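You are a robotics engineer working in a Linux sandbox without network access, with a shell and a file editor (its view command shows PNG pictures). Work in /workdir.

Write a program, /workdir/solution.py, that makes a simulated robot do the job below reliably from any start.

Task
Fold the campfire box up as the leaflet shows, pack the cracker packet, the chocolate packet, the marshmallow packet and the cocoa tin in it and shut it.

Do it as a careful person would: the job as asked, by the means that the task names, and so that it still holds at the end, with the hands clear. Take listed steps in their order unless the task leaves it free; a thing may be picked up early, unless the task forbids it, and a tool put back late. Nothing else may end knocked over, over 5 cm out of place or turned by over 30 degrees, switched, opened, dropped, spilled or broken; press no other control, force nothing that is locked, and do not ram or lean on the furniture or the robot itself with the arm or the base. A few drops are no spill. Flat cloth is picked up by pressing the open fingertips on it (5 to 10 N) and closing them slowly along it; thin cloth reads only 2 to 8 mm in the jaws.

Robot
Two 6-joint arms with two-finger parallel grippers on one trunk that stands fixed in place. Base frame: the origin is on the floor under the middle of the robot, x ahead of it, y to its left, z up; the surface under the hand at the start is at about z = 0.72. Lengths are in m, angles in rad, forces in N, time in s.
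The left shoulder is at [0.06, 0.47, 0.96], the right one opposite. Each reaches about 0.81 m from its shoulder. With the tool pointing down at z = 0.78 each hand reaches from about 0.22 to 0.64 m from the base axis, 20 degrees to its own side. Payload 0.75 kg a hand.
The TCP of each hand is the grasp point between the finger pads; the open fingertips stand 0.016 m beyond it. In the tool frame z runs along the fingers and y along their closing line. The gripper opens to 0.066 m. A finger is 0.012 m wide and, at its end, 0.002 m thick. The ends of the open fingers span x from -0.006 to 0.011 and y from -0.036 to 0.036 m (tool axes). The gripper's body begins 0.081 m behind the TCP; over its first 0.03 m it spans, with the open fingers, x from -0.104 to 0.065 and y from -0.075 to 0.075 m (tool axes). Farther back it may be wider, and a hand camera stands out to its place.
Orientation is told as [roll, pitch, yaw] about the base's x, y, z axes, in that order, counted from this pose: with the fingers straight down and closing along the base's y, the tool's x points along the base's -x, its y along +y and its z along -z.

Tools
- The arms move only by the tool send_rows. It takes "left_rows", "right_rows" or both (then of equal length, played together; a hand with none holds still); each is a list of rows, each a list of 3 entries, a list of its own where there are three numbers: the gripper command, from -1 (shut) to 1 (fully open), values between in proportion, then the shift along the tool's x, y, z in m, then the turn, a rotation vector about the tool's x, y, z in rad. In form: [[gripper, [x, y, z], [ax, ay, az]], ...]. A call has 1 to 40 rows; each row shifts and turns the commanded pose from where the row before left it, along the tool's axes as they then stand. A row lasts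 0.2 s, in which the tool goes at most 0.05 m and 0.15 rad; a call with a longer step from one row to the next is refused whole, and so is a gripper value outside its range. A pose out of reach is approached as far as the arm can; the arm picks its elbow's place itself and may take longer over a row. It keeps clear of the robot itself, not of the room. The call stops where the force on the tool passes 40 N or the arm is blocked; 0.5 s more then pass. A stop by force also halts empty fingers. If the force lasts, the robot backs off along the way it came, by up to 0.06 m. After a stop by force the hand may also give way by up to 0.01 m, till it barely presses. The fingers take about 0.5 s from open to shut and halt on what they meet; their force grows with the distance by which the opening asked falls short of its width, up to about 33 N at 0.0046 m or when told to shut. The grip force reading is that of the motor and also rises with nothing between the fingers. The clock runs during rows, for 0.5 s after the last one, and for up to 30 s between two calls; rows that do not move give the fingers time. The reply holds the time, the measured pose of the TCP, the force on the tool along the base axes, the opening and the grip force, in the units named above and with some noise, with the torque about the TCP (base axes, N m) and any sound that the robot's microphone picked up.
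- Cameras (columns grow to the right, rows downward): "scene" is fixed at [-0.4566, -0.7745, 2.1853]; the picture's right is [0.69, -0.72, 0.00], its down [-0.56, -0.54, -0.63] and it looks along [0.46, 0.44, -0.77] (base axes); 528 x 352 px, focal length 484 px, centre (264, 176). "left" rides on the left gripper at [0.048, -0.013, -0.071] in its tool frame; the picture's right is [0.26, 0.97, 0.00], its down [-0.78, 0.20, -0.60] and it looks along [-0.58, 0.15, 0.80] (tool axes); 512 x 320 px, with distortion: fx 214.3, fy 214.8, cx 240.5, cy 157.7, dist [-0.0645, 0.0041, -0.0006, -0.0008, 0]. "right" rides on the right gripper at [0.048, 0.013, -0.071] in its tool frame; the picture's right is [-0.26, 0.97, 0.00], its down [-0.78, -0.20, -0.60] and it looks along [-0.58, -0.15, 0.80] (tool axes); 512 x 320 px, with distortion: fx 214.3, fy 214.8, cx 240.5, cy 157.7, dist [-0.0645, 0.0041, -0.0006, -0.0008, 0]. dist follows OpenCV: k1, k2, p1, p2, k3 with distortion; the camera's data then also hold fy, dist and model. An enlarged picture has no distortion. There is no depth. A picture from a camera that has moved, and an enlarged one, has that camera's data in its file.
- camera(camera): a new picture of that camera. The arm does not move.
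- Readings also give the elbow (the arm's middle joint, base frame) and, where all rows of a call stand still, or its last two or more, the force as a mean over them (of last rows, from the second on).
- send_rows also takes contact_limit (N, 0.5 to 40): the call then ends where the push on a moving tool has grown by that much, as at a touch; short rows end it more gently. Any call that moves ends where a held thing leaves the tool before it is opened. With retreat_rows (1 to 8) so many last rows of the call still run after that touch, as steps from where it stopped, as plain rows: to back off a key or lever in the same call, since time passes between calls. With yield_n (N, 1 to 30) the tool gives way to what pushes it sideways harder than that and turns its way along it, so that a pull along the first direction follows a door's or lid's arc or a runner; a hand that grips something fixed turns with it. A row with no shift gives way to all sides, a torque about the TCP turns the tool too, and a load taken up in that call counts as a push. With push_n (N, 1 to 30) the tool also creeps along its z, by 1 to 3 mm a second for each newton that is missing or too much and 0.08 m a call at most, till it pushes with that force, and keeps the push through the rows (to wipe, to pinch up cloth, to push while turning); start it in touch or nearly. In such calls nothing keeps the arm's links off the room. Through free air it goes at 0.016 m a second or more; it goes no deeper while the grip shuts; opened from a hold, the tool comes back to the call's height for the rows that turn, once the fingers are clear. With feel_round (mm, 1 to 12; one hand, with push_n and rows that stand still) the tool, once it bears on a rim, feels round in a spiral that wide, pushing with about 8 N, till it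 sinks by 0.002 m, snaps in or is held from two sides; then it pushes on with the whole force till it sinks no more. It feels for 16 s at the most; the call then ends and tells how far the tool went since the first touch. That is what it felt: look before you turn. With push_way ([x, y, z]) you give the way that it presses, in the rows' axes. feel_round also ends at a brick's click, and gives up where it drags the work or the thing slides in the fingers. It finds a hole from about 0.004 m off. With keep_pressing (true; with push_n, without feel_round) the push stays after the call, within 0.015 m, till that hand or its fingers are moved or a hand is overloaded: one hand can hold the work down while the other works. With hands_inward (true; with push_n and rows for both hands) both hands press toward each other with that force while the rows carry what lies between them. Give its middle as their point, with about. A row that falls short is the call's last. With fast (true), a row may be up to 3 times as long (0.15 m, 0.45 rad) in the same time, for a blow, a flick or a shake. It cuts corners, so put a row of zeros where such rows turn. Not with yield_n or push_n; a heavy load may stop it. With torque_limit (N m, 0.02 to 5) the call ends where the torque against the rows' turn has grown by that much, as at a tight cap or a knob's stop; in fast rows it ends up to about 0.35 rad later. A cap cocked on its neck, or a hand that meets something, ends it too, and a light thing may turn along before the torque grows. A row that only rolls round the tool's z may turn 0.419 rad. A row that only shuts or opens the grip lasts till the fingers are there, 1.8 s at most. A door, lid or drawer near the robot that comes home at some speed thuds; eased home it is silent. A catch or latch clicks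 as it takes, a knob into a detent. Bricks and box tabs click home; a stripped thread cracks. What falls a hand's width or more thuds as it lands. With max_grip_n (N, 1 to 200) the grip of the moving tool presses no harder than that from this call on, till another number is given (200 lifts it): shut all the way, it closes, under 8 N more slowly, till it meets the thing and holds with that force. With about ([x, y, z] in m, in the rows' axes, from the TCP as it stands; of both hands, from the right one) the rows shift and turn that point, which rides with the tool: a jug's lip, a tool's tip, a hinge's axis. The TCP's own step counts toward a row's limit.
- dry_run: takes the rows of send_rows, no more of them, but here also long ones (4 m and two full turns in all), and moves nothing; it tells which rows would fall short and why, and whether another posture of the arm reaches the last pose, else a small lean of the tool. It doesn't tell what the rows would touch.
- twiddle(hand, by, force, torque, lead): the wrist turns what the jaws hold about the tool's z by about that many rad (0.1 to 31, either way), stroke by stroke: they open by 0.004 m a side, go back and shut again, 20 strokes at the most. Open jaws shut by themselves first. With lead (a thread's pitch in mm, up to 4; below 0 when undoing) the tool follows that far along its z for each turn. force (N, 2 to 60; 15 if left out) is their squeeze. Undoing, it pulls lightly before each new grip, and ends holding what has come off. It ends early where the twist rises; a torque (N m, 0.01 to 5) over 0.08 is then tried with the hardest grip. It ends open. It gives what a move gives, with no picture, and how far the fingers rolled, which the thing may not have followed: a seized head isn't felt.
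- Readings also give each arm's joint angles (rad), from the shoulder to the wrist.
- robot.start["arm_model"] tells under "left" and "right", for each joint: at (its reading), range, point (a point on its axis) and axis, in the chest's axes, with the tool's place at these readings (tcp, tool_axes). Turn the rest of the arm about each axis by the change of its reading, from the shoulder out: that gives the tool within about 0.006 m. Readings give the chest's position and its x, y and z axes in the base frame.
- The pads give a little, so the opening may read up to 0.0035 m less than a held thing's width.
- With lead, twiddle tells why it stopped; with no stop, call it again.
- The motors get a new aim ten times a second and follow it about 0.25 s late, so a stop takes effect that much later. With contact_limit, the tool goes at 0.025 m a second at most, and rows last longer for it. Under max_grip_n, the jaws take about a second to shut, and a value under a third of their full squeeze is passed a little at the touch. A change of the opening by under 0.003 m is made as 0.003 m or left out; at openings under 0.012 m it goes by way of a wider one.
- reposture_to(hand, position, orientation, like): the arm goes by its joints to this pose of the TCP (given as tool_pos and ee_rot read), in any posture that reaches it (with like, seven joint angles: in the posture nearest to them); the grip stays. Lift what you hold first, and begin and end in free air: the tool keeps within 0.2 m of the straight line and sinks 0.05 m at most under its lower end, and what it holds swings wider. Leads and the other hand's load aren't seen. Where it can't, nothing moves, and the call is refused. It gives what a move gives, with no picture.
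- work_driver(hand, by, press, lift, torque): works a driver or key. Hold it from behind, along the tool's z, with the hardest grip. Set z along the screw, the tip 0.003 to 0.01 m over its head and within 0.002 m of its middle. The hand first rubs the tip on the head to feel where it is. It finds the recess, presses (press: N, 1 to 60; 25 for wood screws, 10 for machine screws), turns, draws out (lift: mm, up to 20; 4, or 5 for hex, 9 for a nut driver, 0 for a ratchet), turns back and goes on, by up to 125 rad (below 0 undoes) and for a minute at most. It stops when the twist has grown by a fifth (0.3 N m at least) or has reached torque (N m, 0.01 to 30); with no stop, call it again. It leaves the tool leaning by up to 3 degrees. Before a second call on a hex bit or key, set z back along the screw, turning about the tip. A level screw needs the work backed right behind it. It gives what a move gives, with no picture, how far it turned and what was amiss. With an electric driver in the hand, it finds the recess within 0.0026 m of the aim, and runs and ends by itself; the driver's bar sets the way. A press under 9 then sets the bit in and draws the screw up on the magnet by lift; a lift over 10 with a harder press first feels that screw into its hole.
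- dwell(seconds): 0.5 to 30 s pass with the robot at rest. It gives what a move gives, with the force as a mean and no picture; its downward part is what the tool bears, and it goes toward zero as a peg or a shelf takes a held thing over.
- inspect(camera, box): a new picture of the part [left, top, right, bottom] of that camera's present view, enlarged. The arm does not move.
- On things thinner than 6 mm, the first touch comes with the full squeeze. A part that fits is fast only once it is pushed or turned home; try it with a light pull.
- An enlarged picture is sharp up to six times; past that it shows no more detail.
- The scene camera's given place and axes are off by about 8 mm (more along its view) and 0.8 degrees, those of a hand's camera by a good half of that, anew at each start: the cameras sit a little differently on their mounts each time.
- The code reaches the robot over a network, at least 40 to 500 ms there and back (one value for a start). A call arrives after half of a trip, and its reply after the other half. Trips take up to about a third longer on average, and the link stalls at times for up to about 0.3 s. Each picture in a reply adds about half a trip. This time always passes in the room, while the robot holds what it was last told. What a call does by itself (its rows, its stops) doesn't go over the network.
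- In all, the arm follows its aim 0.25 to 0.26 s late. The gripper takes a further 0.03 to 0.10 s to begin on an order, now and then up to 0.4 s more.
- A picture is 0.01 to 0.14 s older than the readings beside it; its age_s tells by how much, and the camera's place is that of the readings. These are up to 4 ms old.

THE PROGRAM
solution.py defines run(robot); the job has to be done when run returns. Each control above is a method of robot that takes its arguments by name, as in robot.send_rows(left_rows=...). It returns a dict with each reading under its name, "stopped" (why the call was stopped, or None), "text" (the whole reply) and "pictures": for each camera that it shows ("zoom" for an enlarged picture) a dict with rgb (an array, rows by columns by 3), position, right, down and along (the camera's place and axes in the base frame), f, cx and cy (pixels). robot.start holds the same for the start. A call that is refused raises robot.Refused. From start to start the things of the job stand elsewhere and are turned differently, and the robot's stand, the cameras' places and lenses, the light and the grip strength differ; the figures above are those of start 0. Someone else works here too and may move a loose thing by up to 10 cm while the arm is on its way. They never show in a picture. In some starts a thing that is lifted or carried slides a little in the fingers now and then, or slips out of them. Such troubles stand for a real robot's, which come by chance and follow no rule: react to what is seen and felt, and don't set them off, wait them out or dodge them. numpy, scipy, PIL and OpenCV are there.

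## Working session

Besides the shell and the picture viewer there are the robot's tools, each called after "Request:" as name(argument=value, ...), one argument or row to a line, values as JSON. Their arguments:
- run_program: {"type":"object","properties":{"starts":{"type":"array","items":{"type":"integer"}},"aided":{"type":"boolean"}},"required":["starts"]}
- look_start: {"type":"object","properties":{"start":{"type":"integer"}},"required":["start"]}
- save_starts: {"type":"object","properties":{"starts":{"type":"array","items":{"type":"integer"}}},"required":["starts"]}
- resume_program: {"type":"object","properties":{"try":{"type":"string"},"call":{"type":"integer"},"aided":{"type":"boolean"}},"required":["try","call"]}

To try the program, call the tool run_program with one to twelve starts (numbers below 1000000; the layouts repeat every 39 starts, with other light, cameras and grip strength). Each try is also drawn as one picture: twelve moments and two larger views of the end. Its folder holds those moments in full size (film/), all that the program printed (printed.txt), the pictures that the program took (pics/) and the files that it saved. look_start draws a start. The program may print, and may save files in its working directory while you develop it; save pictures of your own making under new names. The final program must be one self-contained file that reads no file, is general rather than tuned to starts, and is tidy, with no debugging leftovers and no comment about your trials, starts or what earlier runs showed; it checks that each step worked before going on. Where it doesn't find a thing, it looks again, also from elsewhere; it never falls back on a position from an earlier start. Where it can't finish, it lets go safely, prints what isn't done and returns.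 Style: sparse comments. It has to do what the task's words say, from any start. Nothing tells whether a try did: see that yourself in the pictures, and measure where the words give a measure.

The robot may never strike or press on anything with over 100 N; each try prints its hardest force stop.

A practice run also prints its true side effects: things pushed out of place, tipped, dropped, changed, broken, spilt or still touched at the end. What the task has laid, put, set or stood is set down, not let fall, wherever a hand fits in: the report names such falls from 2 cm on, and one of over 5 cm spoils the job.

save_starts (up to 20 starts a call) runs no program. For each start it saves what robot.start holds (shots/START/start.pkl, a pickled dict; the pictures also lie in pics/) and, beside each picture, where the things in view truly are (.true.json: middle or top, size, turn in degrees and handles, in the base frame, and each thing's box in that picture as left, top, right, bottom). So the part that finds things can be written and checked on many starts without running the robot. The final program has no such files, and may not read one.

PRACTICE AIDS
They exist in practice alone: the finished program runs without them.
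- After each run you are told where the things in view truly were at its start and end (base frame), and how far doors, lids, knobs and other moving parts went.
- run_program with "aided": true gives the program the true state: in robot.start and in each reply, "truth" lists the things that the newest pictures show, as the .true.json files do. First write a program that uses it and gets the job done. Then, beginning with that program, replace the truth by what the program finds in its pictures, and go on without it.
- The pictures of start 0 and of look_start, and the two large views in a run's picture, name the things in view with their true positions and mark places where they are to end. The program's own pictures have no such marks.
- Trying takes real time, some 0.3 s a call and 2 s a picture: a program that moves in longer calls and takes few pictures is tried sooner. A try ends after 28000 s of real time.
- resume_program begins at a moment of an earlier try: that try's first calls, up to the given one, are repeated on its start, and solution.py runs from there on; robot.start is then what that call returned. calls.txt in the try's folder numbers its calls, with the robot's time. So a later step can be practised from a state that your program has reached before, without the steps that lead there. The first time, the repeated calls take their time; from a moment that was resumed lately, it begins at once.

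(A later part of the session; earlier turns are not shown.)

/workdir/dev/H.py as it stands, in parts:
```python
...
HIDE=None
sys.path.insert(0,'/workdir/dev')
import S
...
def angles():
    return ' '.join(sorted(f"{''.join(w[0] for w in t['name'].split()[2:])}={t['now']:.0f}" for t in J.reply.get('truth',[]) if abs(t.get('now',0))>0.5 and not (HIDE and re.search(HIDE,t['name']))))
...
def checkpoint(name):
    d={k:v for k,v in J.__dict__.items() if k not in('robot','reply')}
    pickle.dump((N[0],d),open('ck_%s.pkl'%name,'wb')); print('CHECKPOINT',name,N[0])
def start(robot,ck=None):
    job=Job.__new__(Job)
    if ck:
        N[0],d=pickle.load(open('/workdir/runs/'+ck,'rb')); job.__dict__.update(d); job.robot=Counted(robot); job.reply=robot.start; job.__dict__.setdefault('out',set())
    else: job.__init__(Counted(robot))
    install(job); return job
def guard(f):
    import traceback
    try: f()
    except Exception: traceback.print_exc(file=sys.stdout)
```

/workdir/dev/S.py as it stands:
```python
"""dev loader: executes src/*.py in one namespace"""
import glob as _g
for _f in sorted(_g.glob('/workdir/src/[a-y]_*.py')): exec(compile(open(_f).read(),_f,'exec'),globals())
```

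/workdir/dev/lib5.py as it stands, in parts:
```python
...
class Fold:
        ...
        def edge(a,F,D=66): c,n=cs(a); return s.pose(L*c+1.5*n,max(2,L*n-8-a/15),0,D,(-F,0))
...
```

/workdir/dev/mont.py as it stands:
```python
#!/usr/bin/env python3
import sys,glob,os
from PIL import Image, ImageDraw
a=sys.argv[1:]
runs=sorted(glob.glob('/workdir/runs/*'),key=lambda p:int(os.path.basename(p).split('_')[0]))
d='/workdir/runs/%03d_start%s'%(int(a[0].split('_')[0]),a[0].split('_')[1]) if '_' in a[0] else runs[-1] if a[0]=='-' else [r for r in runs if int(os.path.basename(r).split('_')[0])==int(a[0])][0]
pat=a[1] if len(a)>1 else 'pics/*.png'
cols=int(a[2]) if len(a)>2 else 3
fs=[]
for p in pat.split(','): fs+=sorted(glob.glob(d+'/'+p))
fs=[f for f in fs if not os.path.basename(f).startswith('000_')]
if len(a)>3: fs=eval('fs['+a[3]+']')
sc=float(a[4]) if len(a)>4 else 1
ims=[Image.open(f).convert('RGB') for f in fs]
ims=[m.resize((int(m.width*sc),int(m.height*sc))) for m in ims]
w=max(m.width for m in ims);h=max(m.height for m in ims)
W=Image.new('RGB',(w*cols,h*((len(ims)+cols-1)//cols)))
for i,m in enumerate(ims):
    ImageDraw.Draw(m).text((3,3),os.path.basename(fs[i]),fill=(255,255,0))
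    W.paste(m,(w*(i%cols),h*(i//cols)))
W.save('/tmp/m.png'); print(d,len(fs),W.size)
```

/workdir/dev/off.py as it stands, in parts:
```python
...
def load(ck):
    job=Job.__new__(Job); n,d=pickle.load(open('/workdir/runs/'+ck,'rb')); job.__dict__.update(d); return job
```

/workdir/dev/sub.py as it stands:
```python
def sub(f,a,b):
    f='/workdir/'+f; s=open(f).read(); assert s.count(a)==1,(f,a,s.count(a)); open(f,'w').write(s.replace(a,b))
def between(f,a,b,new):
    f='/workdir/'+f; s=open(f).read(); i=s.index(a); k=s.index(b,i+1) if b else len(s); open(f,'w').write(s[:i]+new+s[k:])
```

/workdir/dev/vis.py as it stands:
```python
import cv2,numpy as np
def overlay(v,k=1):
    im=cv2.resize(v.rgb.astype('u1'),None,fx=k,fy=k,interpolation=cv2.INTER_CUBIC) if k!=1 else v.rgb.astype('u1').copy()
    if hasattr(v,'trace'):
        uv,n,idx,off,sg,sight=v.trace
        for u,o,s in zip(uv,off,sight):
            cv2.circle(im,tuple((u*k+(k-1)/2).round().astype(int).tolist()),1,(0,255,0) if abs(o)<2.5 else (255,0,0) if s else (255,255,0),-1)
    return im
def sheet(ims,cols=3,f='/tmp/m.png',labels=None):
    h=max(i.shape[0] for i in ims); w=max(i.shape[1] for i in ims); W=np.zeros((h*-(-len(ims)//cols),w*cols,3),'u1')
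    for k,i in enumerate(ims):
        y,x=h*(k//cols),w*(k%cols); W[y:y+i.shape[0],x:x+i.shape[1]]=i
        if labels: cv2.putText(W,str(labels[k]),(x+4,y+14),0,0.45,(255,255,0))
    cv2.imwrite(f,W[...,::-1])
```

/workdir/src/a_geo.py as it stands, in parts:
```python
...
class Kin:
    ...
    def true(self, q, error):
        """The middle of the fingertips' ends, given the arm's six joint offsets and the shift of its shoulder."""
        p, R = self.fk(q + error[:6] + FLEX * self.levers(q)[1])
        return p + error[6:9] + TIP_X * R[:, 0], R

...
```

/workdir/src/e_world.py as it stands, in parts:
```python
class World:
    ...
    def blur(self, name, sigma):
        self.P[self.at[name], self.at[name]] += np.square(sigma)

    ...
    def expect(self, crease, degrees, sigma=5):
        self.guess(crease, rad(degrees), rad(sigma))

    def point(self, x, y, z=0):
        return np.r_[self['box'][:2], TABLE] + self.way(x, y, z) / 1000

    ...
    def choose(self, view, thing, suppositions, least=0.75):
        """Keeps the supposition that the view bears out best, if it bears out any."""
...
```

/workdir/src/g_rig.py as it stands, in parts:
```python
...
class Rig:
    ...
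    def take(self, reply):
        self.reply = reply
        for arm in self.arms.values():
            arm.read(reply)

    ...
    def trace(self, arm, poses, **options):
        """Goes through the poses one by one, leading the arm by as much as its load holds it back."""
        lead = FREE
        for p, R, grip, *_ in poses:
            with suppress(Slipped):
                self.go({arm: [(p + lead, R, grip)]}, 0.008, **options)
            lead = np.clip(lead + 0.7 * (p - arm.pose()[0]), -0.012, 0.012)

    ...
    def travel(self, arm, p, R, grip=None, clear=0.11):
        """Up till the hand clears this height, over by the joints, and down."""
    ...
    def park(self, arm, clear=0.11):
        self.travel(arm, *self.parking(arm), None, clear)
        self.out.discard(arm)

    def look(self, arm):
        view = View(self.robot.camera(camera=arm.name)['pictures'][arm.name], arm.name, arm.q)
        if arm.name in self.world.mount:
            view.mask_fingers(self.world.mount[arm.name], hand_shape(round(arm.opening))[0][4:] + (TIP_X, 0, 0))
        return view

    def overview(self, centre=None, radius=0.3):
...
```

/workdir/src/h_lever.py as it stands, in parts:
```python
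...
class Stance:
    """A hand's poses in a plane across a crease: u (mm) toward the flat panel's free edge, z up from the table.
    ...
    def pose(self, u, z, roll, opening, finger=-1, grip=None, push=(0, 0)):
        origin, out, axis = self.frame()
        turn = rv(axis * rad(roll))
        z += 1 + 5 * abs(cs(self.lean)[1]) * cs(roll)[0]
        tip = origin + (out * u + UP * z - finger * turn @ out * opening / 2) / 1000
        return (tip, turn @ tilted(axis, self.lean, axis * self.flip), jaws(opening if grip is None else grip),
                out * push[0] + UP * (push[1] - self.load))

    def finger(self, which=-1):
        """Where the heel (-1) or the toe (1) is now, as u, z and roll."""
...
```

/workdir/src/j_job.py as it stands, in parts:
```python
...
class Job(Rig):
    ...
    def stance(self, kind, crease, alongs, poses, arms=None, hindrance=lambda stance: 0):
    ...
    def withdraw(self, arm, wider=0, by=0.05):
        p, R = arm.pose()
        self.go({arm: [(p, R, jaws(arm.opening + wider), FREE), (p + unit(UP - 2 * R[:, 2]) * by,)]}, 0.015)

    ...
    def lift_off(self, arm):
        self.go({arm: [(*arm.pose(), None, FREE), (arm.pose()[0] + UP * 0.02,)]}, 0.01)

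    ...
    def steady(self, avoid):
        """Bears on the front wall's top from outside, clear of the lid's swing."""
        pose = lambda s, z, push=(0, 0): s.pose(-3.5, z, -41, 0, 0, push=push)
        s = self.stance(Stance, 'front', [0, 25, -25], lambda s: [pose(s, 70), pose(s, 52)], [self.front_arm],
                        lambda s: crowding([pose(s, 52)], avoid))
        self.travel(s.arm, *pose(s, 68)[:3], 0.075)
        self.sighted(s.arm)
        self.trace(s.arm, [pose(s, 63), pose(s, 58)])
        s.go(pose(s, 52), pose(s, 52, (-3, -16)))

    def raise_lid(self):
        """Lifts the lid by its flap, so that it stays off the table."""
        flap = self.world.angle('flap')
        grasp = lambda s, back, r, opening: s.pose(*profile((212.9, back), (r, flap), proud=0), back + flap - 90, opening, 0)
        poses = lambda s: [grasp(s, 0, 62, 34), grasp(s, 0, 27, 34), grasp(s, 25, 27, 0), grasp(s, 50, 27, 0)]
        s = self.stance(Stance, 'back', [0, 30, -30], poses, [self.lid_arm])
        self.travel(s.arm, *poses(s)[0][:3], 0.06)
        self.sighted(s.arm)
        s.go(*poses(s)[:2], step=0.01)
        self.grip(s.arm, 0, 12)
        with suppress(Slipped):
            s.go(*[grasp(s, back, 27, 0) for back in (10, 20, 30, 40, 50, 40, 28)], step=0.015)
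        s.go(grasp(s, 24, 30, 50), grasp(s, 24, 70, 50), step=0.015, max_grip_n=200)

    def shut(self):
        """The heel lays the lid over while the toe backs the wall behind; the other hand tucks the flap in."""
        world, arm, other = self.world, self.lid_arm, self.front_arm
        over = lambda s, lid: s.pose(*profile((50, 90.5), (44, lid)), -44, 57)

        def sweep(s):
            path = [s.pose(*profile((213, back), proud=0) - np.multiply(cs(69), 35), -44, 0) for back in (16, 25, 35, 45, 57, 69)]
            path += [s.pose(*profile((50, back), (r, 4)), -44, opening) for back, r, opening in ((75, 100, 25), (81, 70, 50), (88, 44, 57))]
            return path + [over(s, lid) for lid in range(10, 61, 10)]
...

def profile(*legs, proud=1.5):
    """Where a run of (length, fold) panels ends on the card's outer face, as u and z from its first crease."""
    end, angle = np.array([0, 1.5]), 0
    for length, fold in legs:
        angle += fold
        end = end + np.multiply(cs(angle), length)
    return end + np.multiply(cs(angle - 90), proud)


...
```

```bash
cd /workdir && dev/o
```

```text
#736 1534 travel:park l[-121 612 210] e[2.9 1.8 -0.5] F[4 2 -1] o66 lbe=85 lf=51 llw=101 ls=90 b[4 0 -0]  
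  VIEW 737 scene ok n285 1.00 front=90 top=90 inner=89 flap=50 ls=90 lfe=90 lbe=90 lw=101 rs=89 rfe=90 rbe=90 rw=101 | lbe=85 lf=51 llw=101 ls=90 b[4 -1 -0]
#738 1539 travel:steady r A[-1.0 68.2 -41.1] B[-1.0 68.2] o0.0 S23 F[4 5 3] T-0.04 lbe=85 ls=90 rbe=89 rs=89 b[4 -1 -0]  
  VIEW 739 right ok n71 1.00 front=90 top=90 inner=89 flap=51 ls=90 lfe=90 lbe=90 lw=101 rs=89 rfe=90 rbe=90 rw=102 | lbe=85 ls=90 rbe=89 rs=89 b[6 -3 -0]
#740 1540 trace r A[-2.3 63.0 -41.1] B[-2.3 63.0] o0.0 S22 F[3 4 4] T-0.05 lbe=85 ls=90 rbe=89 rs=89 b[6 -3 -0]  
#741 1541 trace r A[-3.6 59.3 -41.2] B[-3.6 59.3] o0.0 S22 F[1 -1 4] T0.01 lbe=85 ls=90 rbe=89 rs=89 b[6 -3 -0]  
#742 1543 steady r A[-4.6 53.2 -41.2] B[-4.6 53.2] o0.0 S22 F[3 -0 20] T-0.14 lbe=85 ls=90 rbe=89 rs=89 b[6 -2 -0]  
#743 1548 travel:raise_lid l A[239.7 57.1 -39.3] B[265.8 35.7] o33.8 S0 F[0 -5 3] T-0.10 lf=51 llw=101 ls=90 rlw=101 rs=89 b[6 -2 -0]  
  VIEW 744 left ok n37 0.95 front=90 top=90 inner=89 flap=51 ls=90 lfe=90 lbe=90 lw=101 rs=89 rfe=90 rbe=90 rw=102 | lf=51 llw=101 ls=90 rlw=101 rs=89 b[5 -1 0]
#745 1550 raise_lid l A[218.2 30.1 -39.2] B[244.3 8.7] o33.8 S0 F[2 -5 4] T-0.04 lf=51 llw=101 ls=90 rlw=101 rs=89 b[5 -1 0]  
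#746 grip A[229.0 20.2] B[230.7 18.8] o2.2 S15 Fz5 lf=48 llw=101 ls=90 rlw=101 rs=89 b[5 -1 0]  
#747 1557 raise_lid l A[192.8 125.0 -11.0] B[195.0 124.6] o2.2 S14 F[-4 9 -2] T0.14 l=6 lf=50 llw=101 ls=90 rlw=101 rs=89 b[5 -1 0]  
#748 1559 raise_lid l A[188.8 160.8 -15.5] B[237.3 147.4] o50.3 S0 F[-0 -0 -4] T-0.09 l=-2 lf=50 llw=101 ls=90 rlw=101 rs=89 b[5 -1 0]  
CHECKPOINT raised 748
#749 1562 travel:shut l A[251.1 43.7 -43.8] B[251.1 43.7] o0.0 S24 F[-0 -5 3] T-0.01 l=-2 lf=50 llw=101 ls=90 rlw=101 rs=89 b[5 -1 0]  
#750 1565 trace l A[213.3 21.7 -43.1] B[213.3 21.7] o0.0 S24 F[11 -8 4] T-0.18 l=-2 lf=66 llw=101 ls=90 rlw=101 rs=89 b[6 -1 0]  
#751 1567 trace l A[203.5 58.6 -42.8] B[203.5 58.6] o0.0 S24 F[15 3 -0] T-0.04 l=5 lf=56 llw=101 ls=90 rlw=101 rs=89 b[8 -3 -1]  
#752 1568 trace l A[151.1 94.6 -43.6] B[151.1 94.6] o0.0 S24 F[-3 5 -4] T0.10 l=15 lf=52 llw=101 ls=90 rlw=101 rs=89 b[8 -4 -1]  
#753 1570 trace l A[135.5 117.1 -43.4] B[135.5 117.1] o0.0 S24 F[1 -1 -5] T-0.08 l=16 lf=51 llw=101 ls=90 rlw=101 rs=89 b[8 -4 -1]  
#754 1572 trace l A[101.7 147.3 -43.6] B[101.7 147.3] o0.0 S24 F[1 -1 -6] T-0.11 l=18 lf=51 llw=101 ls=90 rlw=101 rs=89 b[8 -4 -1]  
#755 1573 trace l A[64.2 167.5 -43.7] B[64.2 167.5] o0.0 S24 F[4 -8 1] T-0.11 l=18 lf=51 llw=101 ls=90 rlw=101 rs=89 b[8 -4 -1]  
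#756 1575 trace l A[33.9 149.0 -43.8] B[51.9 131.8] o24.9 S0 F[6 -6 3] T-0.01 bw=66 l=17 lf=51 llw=101 rlw=101 rs=89 b[8 -4 -1]  
#757 1577 trace l A[16.8 120.4 -43.6] B[52.8 86.0] o49.8 S0 F[5 -5 3] T-0.07 bw=74 l=16 lbe=89 lf=51 llw=101 rlw=101 b[8 -4 -1]  
#758 1578 trace l A[2.1 94.9 -43.7] B[43.1 55.8] o56.7 S0 F[5 -6 4] T-0.03 bw=83 l=13 lbe=89 llw=101 rbe=89 rlw=101 b[8 -4 -1]  
#759 1579 trace l A[-6.6 94.4 -43.9] B[34.3 55.1] o56.7 S0 F[6 -7 4] T-0.12 bw=88 l=13 lbe=90 llw=101 rbe=90 rlw=101 b[8 -4 -1]  
#760 1580 trace l A[-12.3 93.1 -43.9] B[28.4 53.9] o56.5 S0 F[7 -7 4] T-0.18 bw=90 l=16 lbe=90 llw=101 rbe=90 rlw=101 b[8 -4 -1]  
#761 1581 trace l A[-17.8 90.7 -43.8] B[22.9 51.6] o56.5 S0 F[8 -7 3] T-0.22 bw=90 l=24 lbe=90 llw=101 rbe=90 rlw=101 b[8 -4 -1]  
#762 1582 trace l A[-25.9 86.2 -43.7] B[14.9 47.2] o56.5 S0 F[8 -5 5] T-0.12 bw=90 l=36 lbe=90 llw=101 rbe=90 rlw=101 b[8 -4 -1]  
#763 1583 trace l A[-31.9 80.9 -43.8] B[8.9 41.8] o56.5 S0 F[8 -5 5] T-0.13 bw=90 l=47 lbe=90 lf=51 llw=101 rbe=90 b[8 -4 -1]  
#764 1584 trace l A[-40.5 75.4 -43.9] B[0.4 36.0] o56.9 S0 F[6 -4 4] T-0.07 bw=90 l=60 lbe=90 lf=51 llw=101 rbe=90 b[8 -4 -1]  
#765 1586 lift_off r[5 -85 71] e[2.5 -2.8 -2.7] F[6 4 -7] o0 bw=90 l=59 lbe=90 lf=38 llw=101 rbe=90 b[4 -10 0]  
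#766 1588 withdraw r[5 -104 105] e[0.2 -0.7 -1.9] F[7 5 -5] o0 bw=90 l=59 lbe=90 lf=40 llw=101 rbe=90 b[4 -10 0]  
#767 1589 trace l A[-42.4 71.0 -44.1] B[-1.4 31.3] o57.1 S1 F[4 -8 5] T-0.05 bw=90 l=62 lbe=90 lf=40 llw=101 rbe=90 b[4 -10 0]  
#768 1590 trace l A[-43.3 70.2 -44.3] B[-2.4 30.3] o57.1 S1 F[5 -8 6] T-0.12 bw=90 l=62 lbe=90 lf=41 rbe=90 rlw=101 b[6 -11 0]  
#769 1591 trace l A[-43.4 70.0 -44.4] B[-2.4 29.9] o57.4 S1 F[2 -5 9] T-0.07 bw=90 l=62 lbe=90 lf=41 rbe=90 rlw=101 b[6 -11 0]  
#770 1592 shut r[1 -135 86] e[1.0 0.1 0.2] F[6 4 -4] o0 bw=90 l=64 lbe=90 lf=41 rbe=90 rlw=101 b[6 -11 0]  
  VIEW 771 right BAD n35 0.73 front=90 top=90 inner=89 back=89 lid=69 flap=51 ls=90 lfe=90 lbe=90 lw=101 rs=89 rfe=90 rbe=90 rw=102 | bw=90 l=64 lbe=90 lf=41 rbe=90 rlw=101 b[6 -11 0]
#772 1594 trace r[-0 -116 79] e[-0.0 -0.9 -0.1] F[-5 -5 3] o0 bw=90 l=64 lbe=90 lf=41 rbe=90 rlw=101 b[6 -11 0]  
#773 1595 trace r[2 -103 78] e[1.6 -4.1 -1.2] F[-7 -6 3] o0 bw=90 l=64 lbe=90 lf=45 rbe=90 rlw=101 b[7 -11 0]  
#774 1596 trace r[4 -95 76] e[5.2 -10.2 -3.9] F[-4 -8 2] o0 bw=90 l=60 lbe=90 lf=64 rbe=90 rlw=101 b[8 -11 0]  
#775 1597 trace r[5 -84 78] e[9.4 -12.7 -3.8] F[-5 -9 0] o0 bw=90 l=56 lbe=90 lf=82 rbe=90 rlw=101 b[9 -12 0]  
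#776 1598 trace r[5 -77 79] e[13.2 -14.0 -4.0] F[-2 -7 2] o0 bw=90 l=54 lbe=90 lf=92 rbe=90 rlw=101 b[10 -13 0]  
#777 1599 trace r[0 -73 79] e[11.6 -12.2 -4.2] F[9 2 -6] o0 bw=90 l=54 lbe=90 lf=98 llw=101 rbe=90 b[10 -13 0]  
#778 1600 shut l A[-41.5 71.4 -44.6] B[-0.7 31.2] o57.3 S1 F[8 -7 10] T-0.38 r[-4 -71 68] e[7.9 -10.2 -2.5] F[1 -4 2] o0 bw=90 l=58 lbe=90 lf=107 llw=101 rbe=90 b[10 -13 0]  
#779 1601 shut l A[-42.7 69.7 -44.8] B[-2.0 29.4] o57.3 S2 F[9 -7 12] T-0.32 r[-4 -70 59] e[7.5 -9.4 -2.6] F[2 -3 1] o0 bw=90 l=61 lbe=90 lf=111 llw=101 rbe=90 b[10 -13 0]  
#780 1603 shut l A[-44.2 68.1 -44.9] B[-3.5 27.6] o57.4 S2 F[7 -6 10] T-0.30 r[-5 -69 52] e[6.8 -8.5 -2.0] F[2 -2 1] o0 bw=90 l=64 lbe=90 lf=116 llw=101 rbe=90 b[10 -14 0]  
  VIEW 781 right BAD n4 0.25 front=90 top=90 inner=89 back=89 lid=69 flap=51 ls=90 lfe=90 lbe=90 lw=101 rs=89 rfe=90 rbe=90 rw=102 | bw=90 l=64 lbe=90 lf=116 llw=101 rbe=90 b[10 -14 0]
#782 1605 shut r[5 -72 97] e[5.0 -9.7 -5.6] F[-6 -9 -1] o0 bw=90 l=50 lbe=90 lf=108 llw=101 rbe=90 b[17 -19 2]  
#783 1608 shut r[-0 -71 41] e[-0.1 -9.3 -11.0] F[1 -2 4] o0 bw=86 l=76 lbe=89 lf=114 llw=101 rbe=89 b[14 -14 1]  
#784 1609 withdraw l A[-23.6 95.9 -44.5] B[17.0 56.0] o56.9 S0 F[-5 7 -5] T-0.01 bw=86 l=76 lbe=89 lf=114 llw=101 rbe=89 b[13 -13 1]  
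#786 1617 lift_off r[-0 -72 60] e[0.2 -1.2 -0.9] F[6 5 -5] o0 bw=70 l=53 lbe=88 llw=101 rbe=89 rlw=101 b[14 -13 0]  
CHECKPOINT shut 786
#787 1623 travel:park l[-124 609 210] e[1.9 1.3 0.3] F[6 2 -0] o57 bw=50 lbe=87 llw=101 ls=90 rbe=89 rs=89 b[14 -17 0]  
#788 1627 travel:park r[-340 -177 230] e[0.5 -0.7 0.1] F[-0 6 1] o0 lbe=87 lf=67 llw=101 ls=90 b[14 -17 0]  
lbe=87 lf=67 llw=101 ls=90
```

```bash
cd /workdir && ls runs/071_start2/film runs/071_start2/pics; python3 dev/mont.py 71 'film/*.png' 4 ':' 0.62
```

```text
runs/071_start2/film:
00_968s.png
01_1021s.png
02_1075s.png
03_1132s.png
04_1194s.png
05_1257s.png
06_1325s.png
07_1399s.png
08_1475s.png
09_1557s.png
10_1658s.png
11_1658s.png

runs/071_start2/pics:
808_left.json
808_left.png
810_zoom.json
810_zoom.png
812_right.json
812_right.png
817_left.json
817_left.png
845_right.json
845_right.png
855_right.json
855_right.png
863_zoom.json
863_zoom.png
866_zoom.json
866_zoom.png
/workdir/runs/071_start2 12 (1584, 744)
```

View /tmp/m.png

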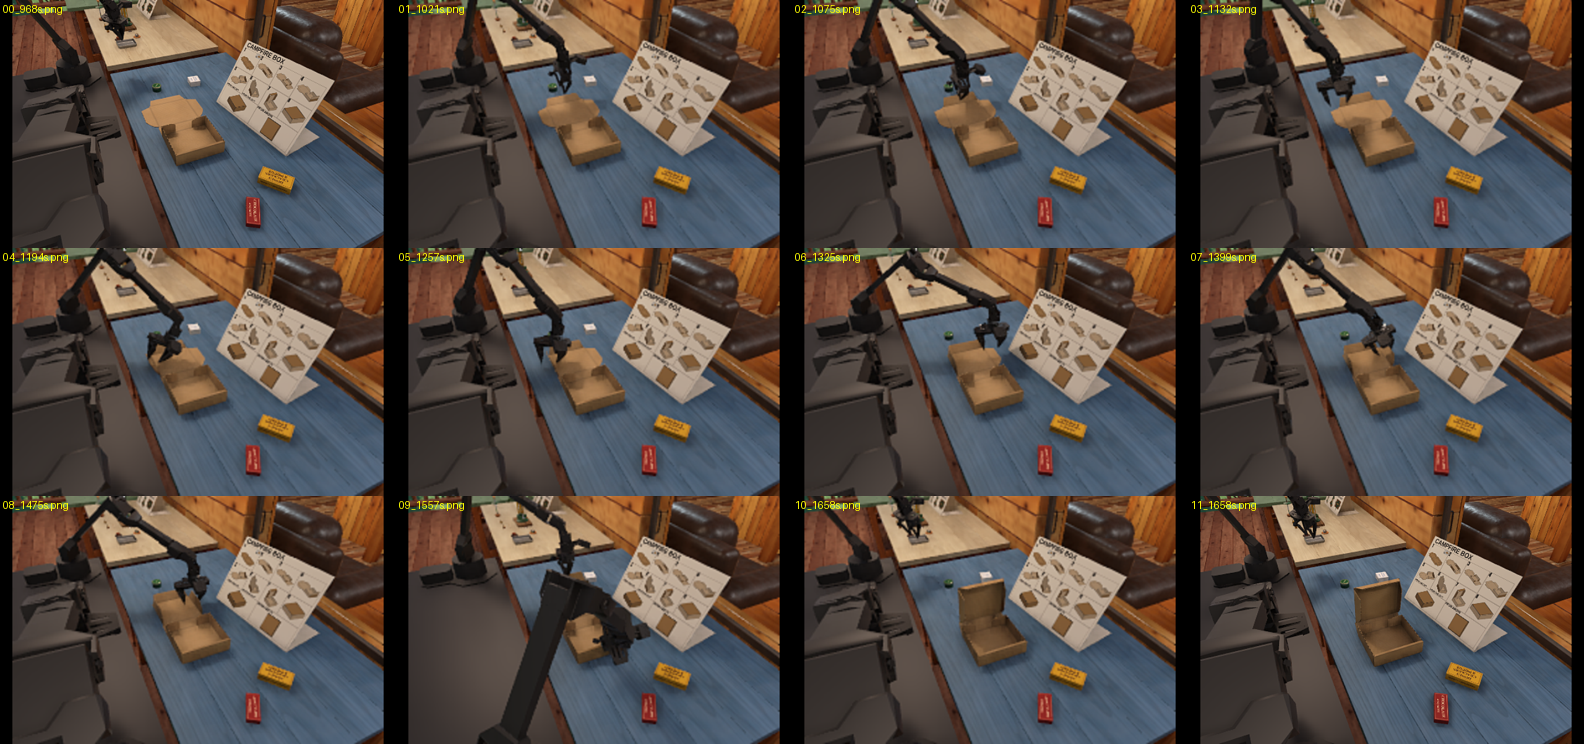

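```bash
cd /workdir && python3 dev/mont.py 71 'ov/739*.png,ov/771*.png,pics/845_right.png,pics/866_zoom.png' 2 ':' 1
```

```text
/workdir/runs/071_start2 4 (1144, 720)
```

View /tmp/m.png

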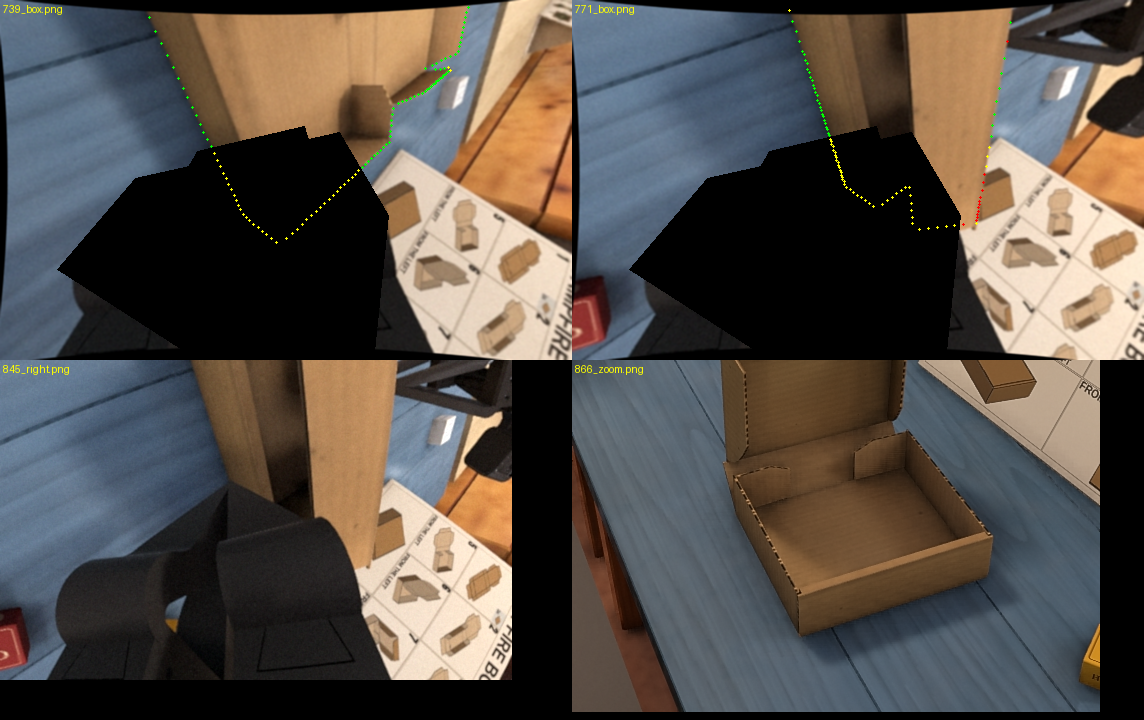

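```bash
cd /workdir
cat > /tmp/e.py <<'EOF'
import sys; sys.path.insert(0,'/workdir/dev')
from sub import *
J='src/j_job.py'
between(J,"    def shut(self):","def profile",'''    def lay_lid(self, holder):
        """The heel lays the lid over, till the toe backs the wall behind it."""
        over = lambda s, lid: s.pose(*profile((50, 90.5), (58, lid)), -44, 66)

        def sweep(s):
            path = [s.pose(*(profile((213, back), proud=0) - np.multiply(cs(69), 35)).clip(10), -44, 0) for back in (8, 16, 25, 35, 45, 57, 69)]
            path += [s.pose(*profile((50, back), (r, 6)), -44, opening) for back, r, opening in ((73, 105, 25), (79, 80, 50), (86, 58, 66))]
            return path + [over(s, lid) for lid in (15, 25, 35, 43, 50)]

        s = self.stance(Stance, 'back', [0], lambda s: sweep(s)[::2] + [over(s, 80)], [self.lid_arm])
        self.travel(s.arm, *s.pose(255, 40, -44, 0)[:3], 0.15)
        self.trace(s.arm, sweep(s))
        holder.go(holder.pose(-3.5, 53, -41, 0, 0), holder.pose(0, 61, -41, 0, 0), holder.pose(70, 85, -41, 40, 0), step=0.015)
        self.trace(s.arm, [s.pose(-45.5, z, -44, 66) for z in (85, 80, 75, 73, 73)])
        return s

    def tuck_flap(self, s):
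        """One fingertip bends the flap in and draws it down behind the front wall."""
        world, arm = self.world, self.front_arm
        for crease, angle in (('back', 89), ('lid', 66)):
            world.expect(crease, angle, 3)
        world.blur('box', [0.005, 0.005, 0.02])
        world.choose(self.look(arm), 'box', [lambda: None], 0.6)
        u, z, _ = s.finger()
        lid, rest = 92 - np.degrees(np.arctan2(z - 50.5, -u)), world.angle('flap')
        print('NOTE lid', lid)

        def tip(t, lid, flap, push=0, off=0):
            return t.pose(*profile((50, 90), (162.9, lid), (28, flap), proud=2.5 + off), 25, 0, 0,
                          push=np.multiply(cs(180 + lid + flap), push))

        t = self.stance(Stance, 'back', [0, 20, -20], lambda t: [tip(t, lid, rest, 0, 25), tip(t, 80, 98), tip(t, 75, 0)], [arm])
        t.go(t.pose(-245, 135, 25, 0, 0), tip(t, lid, rest, 0, 22), step=0.02)
        for f in (0, 0.3, 0.6, 0.85, 1):
            t.go(tip(t, lid + (69.5 - lid) * f, rest + (107 - rest) * f, 9 * f))
        for lid in (72, 75, 77.5, 80):
            self.go({arm: [tip(t, lid, 177 - lid, 9)], s.arm: [s.pose(-45.5, 53 + 45.5 * np.tan(rad(93 - lid)), -44, 66)]}, 0.004)
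        t.go(tip(t, 80, 97), tip(t, 79, 97, 0, 12), t.pose(-178, 105, 25, 0, 0), t.pose(-148, 100, 25, 0, 0), step=0.012)
        t.go(t.pose(-148, 53, 25, 0, 0), t.pose(-148, 52, 25, 0, 0, push=(0, -8)), step=0.008)
        self.withdraw(s.arm, 0, 0.04)
        self.robot.dwell(seconds=5)
        self.lift_off(arm)


''')
sub(J,"        s.go(pose(s, 52), pose(s, 52, (-3, -16)))\n","        s.go(pose(s, 52), pose(s, 52, (-3, -16)))\n        return s\n")
sub(J,"for back in (10, 20, 30, 40, 50, 40, 28)], step=0.015)","for back in (10, 20, 30, 40, 50, 58, 45, 30)], step=0.015)")
sub(J,"grasp(s, 50, 27, 0)]","grasp(s, 58, 27, 0)]")
EOF
python3 /tmp/e.py && cat > solution.py <<'EOF'
import sys,os; sys.path.insert(0,'/workdir/dev')
import H
from H import *
def run(robot):
    j=start(robot,'071_start2/ck_raised.pkl'); guard(lambda:job(j))
def job(j):
    H.HIDE='inner|top|front|ear|side'; w=j.world; arm=j.front_arm
    h=min((Stance(j,arm,'front',0,l,f) for f in (1,-1) for l in range(-32,33,8)),key=lambda s:np.abs(s.pose(0,0,-41,0)[1]-arm.pose()[1]).sum())
    s=j.lay_lid(h); j.s=(s.lean,s.flip); checkpoint('laid')
    j.tuck_flap(s); checkpoint('shut')
    for a in j.arms.values(): j.park(a)
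    j.overview(w.point(0,0),0.17); j.take(j.robot.dwell(seconds=30)); j.overview(w.point(0,0),0.17); print(angles())
EOF
```

```text
(no output)
```

Request:
resume_program(
  try="071_start2",
  call=748,
  aided=true,
)

```text
start 2: the program ran to its end; ended at 1662 s after 43 calls; force stops 0; side effects: none; picture: runs/072_start2/film.png
truly, at the start (base frame, m): campfire box middle [0.41, -0.009, 0.721], turned -7.0 degrees; cracker packet middle [0.58, -0.298, 0.734], turned 128.0 degrees; campfire box inside top [0.411, -0.008, 0.723], turned -7.0 degrees; chocolate packet middle [0.45, -0.364, 0.729], turned -122.0 degrees; marshmallow packet middle [0.596, 0.399, 0.734], turned -98.0 degrees; cocoa tin middle [0.402, 0.413, 0.734], turned 51.0 degrees; campfire box lid flap middle [0.448, 0.309, 0.721], turned to 0.0 degrees (shut 90.0, open 0.0); campfire box lid middle [0.436, 0.207, 0.721], turned to 0.0 degrees (shut 90.0, open 0.0); campfire box left lid wing middle [0.331, 0.223, 0.721], turned to 0.0 degrees (shut 90.0, open 0.0); campfire box left front ear middle [0.282, -0.107, 0.721], turned to -0.0 degrees (shut 90.0, open 0.0); campfire box right lid wing middle [0.542, 0.198, 0.721], turned to 0.0 degrees (shut 90.0, open 0.0); campfire box wall top middle [0.394, -0.149, 0.721], turned to -0.0 degrees (shut 90.0, open 0.0); campfire box front wall middle [0.398, -0.12, 0.721], turned to -0.0 degrees (shut 90.0, open 0.0); campfire box inner wall middle [0.391, -0.176, 0.721], turned to -0.0 degrees (shut 90.0, open 0.0); campfire box back wall middle [0.423, 0.102, 0.721], turned to -0.0 degrees (shut 90.0, open 0.0); campfire box left side middle [0.295, 0.004, 0.721], turned to 0.0 degrees (shut 90.0, open 0.0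)
truly, at the end (base frame, m): campfire box middle [0.412, -0.051, 0.722], turned 1.0 degrees; cracker packet middle [0.58, -0.298, 0.734], turned 128.0 degrees; campfire box inside top [0.412, -0.049, 0.723], turned 1.0 degrees; chocolate packet middle [0.45, -0.364, 0.729], turned -122.0 degrees; marshmallow packet middle [0.596, 0.399, 0.734], turned -98.0 degrees; cocoa tin middle [0.402, 0.413, 0.734], turned 51.0 degrees; campfire box left side middle [0.321, -0.053, 0.747], turned to 90.1 degrees (shut 90.0, open 0.0); campfire box left lid wing middle [0.329, -0.048, 0.749], turned to 100.2 degrees (shut 90.0, open 0.0); campfire box wall top middle [0.414, -0.134, 0.772], turned to 90.2 degrees (shut 90.0, open 0.0); campfire box front wall middle [0.414, -0.137, 0.747], turned to 89.4 degrees (shut 90.0, open 0.0); campfire box inner wall middle [0.414, -0.13, 0.747], turned to 88.9 degrees (shut 90.0, open 0.0); campfire box lid flap middle [0.414, -0.126, 0.744], turned to 85.1 degrees (shut 90.0, open 0.0); campfire box left back ear middle [0.347, 0.031, 0.746], turned to 89.5 degrees (shut 90.0, open 0.0); campfire box lid middle [0.412, -0.043, 0.768], turned to 94.6 degrees (shut 90.0, open 0.0)
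truly, parts that move: campfire box lid flap turns from 90 (shut) to 0 (open) degrees: 0 at the start, 0 to 92.9 on the way, 85.1 at the end; campfire box lid turns from 90 (shut) to 0 (open) degrees: 0 at the start, -2.1 to 94.6 on the way, 94.6 at the end; campfire box left lid wing turns from 90 (shut) to 0 (open) degrees: 0 at the start, 0 to 100.8 on the way, 100.2 at the end; campfire box left front ear turns from 90 (shut) to 0 (open) degrees: -0 at the start, -0 to -0 on the way, -0 at the end; campfire box right lid wing turns from 90 (shut) to 0 (open) degrees: 0 at the start, 0 to 101.4 on the way, 100.6 at the end; campfire box wall top turns from 90 (shut) to 0 (open) degrees: -0 at the start, -0 to 90.3 on the way, 90.2 at the end; campfire box front wall turns from 90 (shut) to 0 (open) degrees: -0 at the start, -0 to 90.5 on the way, 89.4 at the end; campfire box inner wall turns from 90 (shut) to 0 (open) degrees: -0 at the start, -0 to 89 on the way, 88.9 at the end
```

```bash
cd /workdir && dev/o
```

```text
#749 1563 travel:lay_lid l A[256.4 37.9 -43.9] B[256.4 37.9] o0.0 S24 F[-0 -5 3] T-0.04 l=-2 lf=50 llw=101 rlw=101 b[5 -1 0]  
#750 1565 trace l A[203.3 7.0 -43.5] B[203.3 7.0] o0.0 S24 F[3 -5 4] T-0.15 lf=60 llw=101 rlw=101 b[5 -1 0]  
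#751 1566 trace l A[196.4 26.5 -43.5] B[196.4 26.5] o0.0 S25 F[2 6 -6] T-0.08 l=1 lf=55 llw=101 rlw=101 b[5 -1 0]  
#752 1568 trace l A[178.1 59.0 -43.5] B[178.1 59.0] o0.0 S24 F[0 7 -5] T-0.02 l=5 lf=52 llw=101 rlw=101 b[5 -1 0]  
#753 1570 trace l A[159.7 90.3 -43.7] B[159.7 90.3] o0.0 S24 F[1 1 -6] T-0.05 l=8 lf=51 llw=101 rlw=101 b[5 -1 0]  
#754 1571 trace l A[137.4 118.5 -43.5] B[137.4 118.5] o0.0 S24 F[1 -1 -6] T-0.10 l=11 lf=51 llw=101 rlw=101 b[5 -1 0]  
#755 1573 trace l A[103.9 147.4 -43.8] B[103.9 147.4] o0.0 S24 F[1 -0 -6] T-0.08 l=12 lf=51 llw=101 rlw=101 b[5 -1 0]  
#756 1575 trace l A[63.6 169.2 -43.4] B[63.6 169.2] o0.0 S24 F[4 -7 1] T-0.10 l=12 lf=51 llw=101 rlw=101 b[5 -1 0]  
#757 1576 trace l A[36.8 153.4 -43.7] B[54.8 136.3] o24.9 S0 F[5 -6 2] T0.04 l=10 lf=51 llw=101 rlw=101 b[5 -1 0]  
#758 1578 trace l A[18.0 129.7 -43.8] B[53.9 95.2] o49.8 S0 F[5 -6 2] T-0.05 bw=78 l=9 lf=51 llw=101 rlw=101 b[5 -1 0]  
#759 1580 trace l A[2.7 108.6 -43.9] B[50.1 63.1] o65.7 S0 F[5 -6 4] T-0.01 bw=86 l=8 llw=101 rlw=101 b[5 -1 0]  
#760 1581 trace l A[-11.7 107.3 -43.8] B[35.5 61.9] o65.5 S0 F[7 -6 3] T-0.20 bw=90 l=14 llw=101 rlw=101 b[5 -1 0]  
#761 1582 trace l A[-22.0 104.9 -43.6] B[25.6 59.6] o65.7 S0 F[7 -6 5] T-0.15 bw=90 l=25 llw=101 rlw=101 b[5 -1 0]  
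#762 1583 trace l A[-31.7 99.5 -43.5] B[15.8 54.5] o65.5 S0 F[7 -6 2] T-0.14 bw=90 l=35 llw=101 rlw=101 b[5 -1 0]  
#763 1584 trace l A[-37.9 94.8 -43.5] B[9.8 49.6] o65.7 S0 F[8 -5 5] T-0.05 bw=90 l=43 llw=101 rlw=101 b[5 -1 0]  
#764 1585 trace l A[-45.8 89.7 -43.5] B[1.9 44.5] o65.7 S0 F[7 -5 4] T-0.12 bw=90 l=51 lf=51 rlw=101 b[5 -1 0]  
#765 1588 lay_lid r[-2 -158 84] e[-1.7 -1.4 -1.9] F[3 2 -5] o40 bw=90 l=46 llw=101 rlw=101 b[2 -15 2]  
#766 1589 trace l A[-46.2 84.8 -43.8] B[1.4 39.2] o66.0 S0 F[5 -7 5] T0.02 bw=90 l=46 llw=101 rlw=101 b[2 -15 2]  
#767 1590 trace l A[-46.5 80.7 -43.9] B[1.1 35.0] o66.0 S0 F[6 -8 5] T-0.00 bw=90 l=50 lf=51 rlw=101 b[2 -15 2]  
#768 1591 trace l A[-46.0 76.2 -44.1] B[1.4 30.3] o66.0 S0 F[4 -7 6] T-0.04 bw=90 l=54 lf=51 rlw=101 b[2 -15 2]  
#769 1592 trace l A[-45.2 75.0 -44.3] B[2.0 28.9] o66.0 S0 F[-1 2 6] T-0.05 bw=90 l=54 lf=51 rlw=101 b[3 -16 2]  
#770 1592 trace l A[-43.6 72.3 -44.2] B[3.7 26.3] o66.0 S0 F[-1 3 5] T-0.01 bw=90 l=56 lf=51 rlw=101 b[3 -16 2]  
CHECKPOINT laid 770
  VIEW 771 right ok n59 0.82 front=90 top=90 inner=89 back=89 lid=66 flap=50 ls=90 lfe=90 lbe=90 lw=101 rs=89 rfe=90 rbe=90 rw=102 | bw=90 l=56 lf=51 rlw=101 b[6 -2 0]
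NOTE lid 56.05076638006934
#772 1595 tuck_flap r[-0 -83 160] e[-0.2 -0.5 0.9] F[-7 -4 0] o0 bw=90 l=56 lf=51 llw=101 rlw=101 b[6 -2 0]  
#773 1597 tuck_flap r[1 -77 138] e[0.5 -1.2 -0.2] F[2 0 3] o0 bw=90 l=57 lf=51 llw=101 rlw=101 b[6 -2 0]  
#774 1598 tuck_flap r[-0 -78 118] e[-0.4 0.2 -1.0] F[1 -1 4] o0 bw=90 l=61 lf=63 rlw=101 b[6 -1 0]  
#775 1600 tuck_flap r[-3 -74 100] e[-3.2 2.7 -1.0] F[3 -1 5] o0 bw=90 l=66 lf=72 rlw=101 b[4 5 -1]  
#776 1601 tuck_flap r[-6 -64 90] e[-6.2 9.2 1.6] F[-5 -8 4] o0 bw=88 l=71 lf=86 rlw=101 b[3 11 -2]  
#777 1602 tuck_flap r[-7 -58 85] e[-6.9 12.2 3.3] F[-5 -8 2] o0 bw=86 l=76 lf=84 rlw=101 b[3 16 -2]  
#778 1603 tuck_flap r[-7 -61 78] e[-7.1 10.8 2.8] F[2 -4 5] o0 l A[-31.7 65.9 -43.5] B[16.2 20.5] o66.0 S0 F[13 -7 7] T0.11 bw=86 l=79 lf=84 rlw=101 b[5 13 -3]  
#779 1605 tuck_flap r[-6 -65 71] e[-5.9 10.2 4.5] F[0 -6 7] o0 l A[-32.3 65.7 -43.5] B[15.6 20.3] o66.0 S1 F[13 -6 8] T0.12 bw=86 l=79 lf=84 rlw=101 b[6 12 -3]  
#780 1606 tuck_flap r[-8 -65 63] e[-7.5 11.1 3.0] F[2 -4 5] o0 l A[-33.4 65.4 -43.8] B[14.2 19.8] o66.0 S0 F[11 -5 7] T0.02 bw=86 l=80 lf=90 rlw=101 b[6 11 -4]  
#781 1607 tuck_flap r[-8 -65 56] e[-8.0 12.3 2.6] F[2 -2 3] o0 l A[-34.7 63.4 -43.9] B[12.9 17.6] o66.0 S0 F[9 -4 8] T0.08 bw=86 l=82 lf=93 rlw=101 b[5 10 -4]  
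#782 1610 tuck_flap r[1 -62 102] e[0.8 -0.5 0.6] F[-5 -3 1] o0 bw=87 l=83 lf=92 rlw=101 b[1 -6 0]  
#783 1612 tuck_flap r[-2 -63 48] e[-2.4 -2.1 -4.5] F[2 2 5] o0 bw=88 l=95 lf=85 rlw=101 b[1 -6 0]  
#784 1614 withdraw l A[-25.3 93.4 -43.7] B[22.3 47.9] o65.8 S0 F[-6 6 -6] T-0.02 bw=88 l=95 lf=85 rlw=101 b[1 -6 0]  
#786 1621 lift_off r[-4 -65 66] e[-1.8 -1.9 -1.8] F[0 1 -5] o0 bw=88 l=95 lf=85 rlw=101 b[1 -7 0]  
CHECKPOINT shut 786
#787 1627 travel:park l A[510.4 209.3 0.0] B[570.6 209.3] o65.8 S0 F[2 6 0] T-0.03 l=95 lf=85 llw=100 rlw=101 b[1 -7 0]  
#788 1631 travel:park r[-342 -152 231] e[1.2 -0.8 1.3] F[1 7 -1] o0 l=95 lf=85 llw=100 b[1 -7 0]  
l=95 lf=85 llw=100
```

```bash
cd /workdir && python3 dev/mont.py 72 'ov/771*.png,pics/*zoom.png' 3 ':' 1; tail -8 runs/072_start2/calls.txt | cut -c1-150
```

```text
/workdir/runs/072_start2 3 (1716, 360)
784 1613.8 s send_rows
785 1619.4 s dwell
786 1621.2 s send_rows
787 1626.7 s send_rows
788 1631.0 s send_rows
789 1631.1 s inspect
790 1661.8 s dwell
791 1662.0 s inspect
```

View /tmp/m.png

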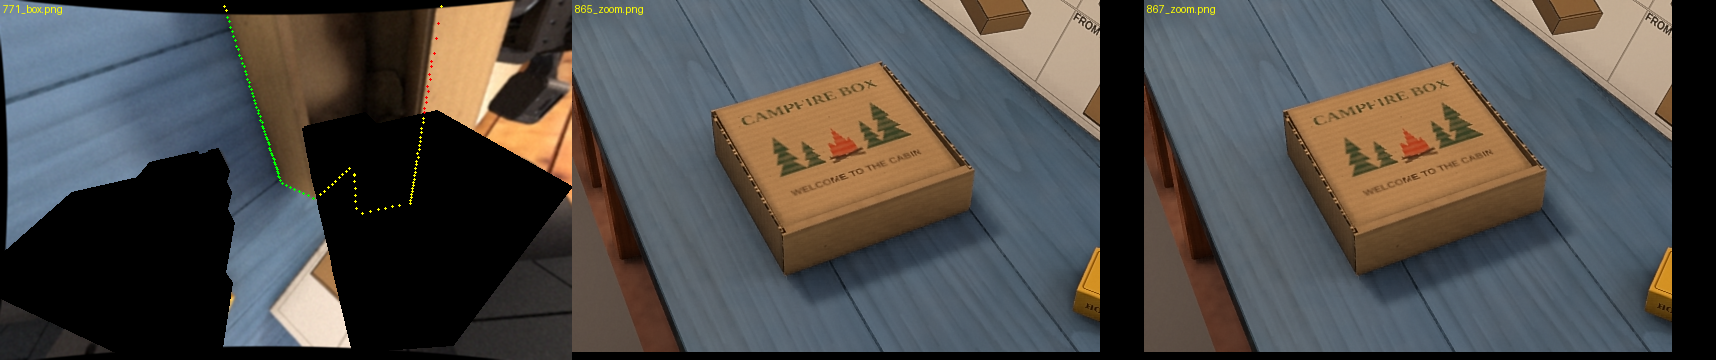

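```bash
cd /workdir
ls runs/042_start2/pics | head -30; python3 - <<'EOF'
import json,glob
t=json.load(open(glob.glob('/workdir/shots/2/pics/*scene*.true.json')[0]))
for x in (t if isinstance(t,list) else t.get('things',t)):
    if 'box' not in x['name']: print(x)
EOF
python3 dev/mont.py 42 'pics/*.png' 3 '0:9' 1
```

```text
000_left.json
000_left.png
000_right.json
000_right.png
000_scene.json
000_scene.png
004_zoom.json
004_zoom.png
005_zoom.json
005_zoom.png
008_left.json
008_left.png
011_left.json
011_left.png
014_left.json
014_left.png
016_left.json
016_left.png
019_left.json
019_left.png
023_right.json
023_right.png
026_right.json
026_right.png
029_right.json
029_right.png
031_right.json
031_right.png
034_right.json
034_right.png
{'name': 'cracker packet', 'centre': [0.58, -0.298, 0.734], 'size': [0.105, 0.054, 0.028], 'yaw': 128.0, 'tilt': 0, 'foot_top_z': [0.72, 0.748], 'box': [348, 236, 402, 277]}
{'name': 'chocolate packet', 'centre': [0.45, -0.364, 0.729], 'size': [0.09, 0.04, 0.018], 'yaw': -122.0, 'tilt': 0, 'foot_top_z': [0.72, 0.738], 'box': [332, 279, 353, 324]}
{'name': 'marshmallow packet', 'centre': [0.596, 0.399, 0.734], 'size': [0.058, 0.052, 0.028], 'yaw': -98.0, 'tilt': 0, 'foot_top_z': [0.72, 0.748]}
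{'name': 'cocoa tin', 'centre': [0.402, 0.413, 0.734], 'size': [0.045, 0.045, 0.028], 'yaw': 51.0, 'tilt': 0, 'foot_top_z': [0.72, 0.748], 'box': [203, 122, 212, 132]}
/workdir/runs/042_start2 9 (1584, 1056)
```

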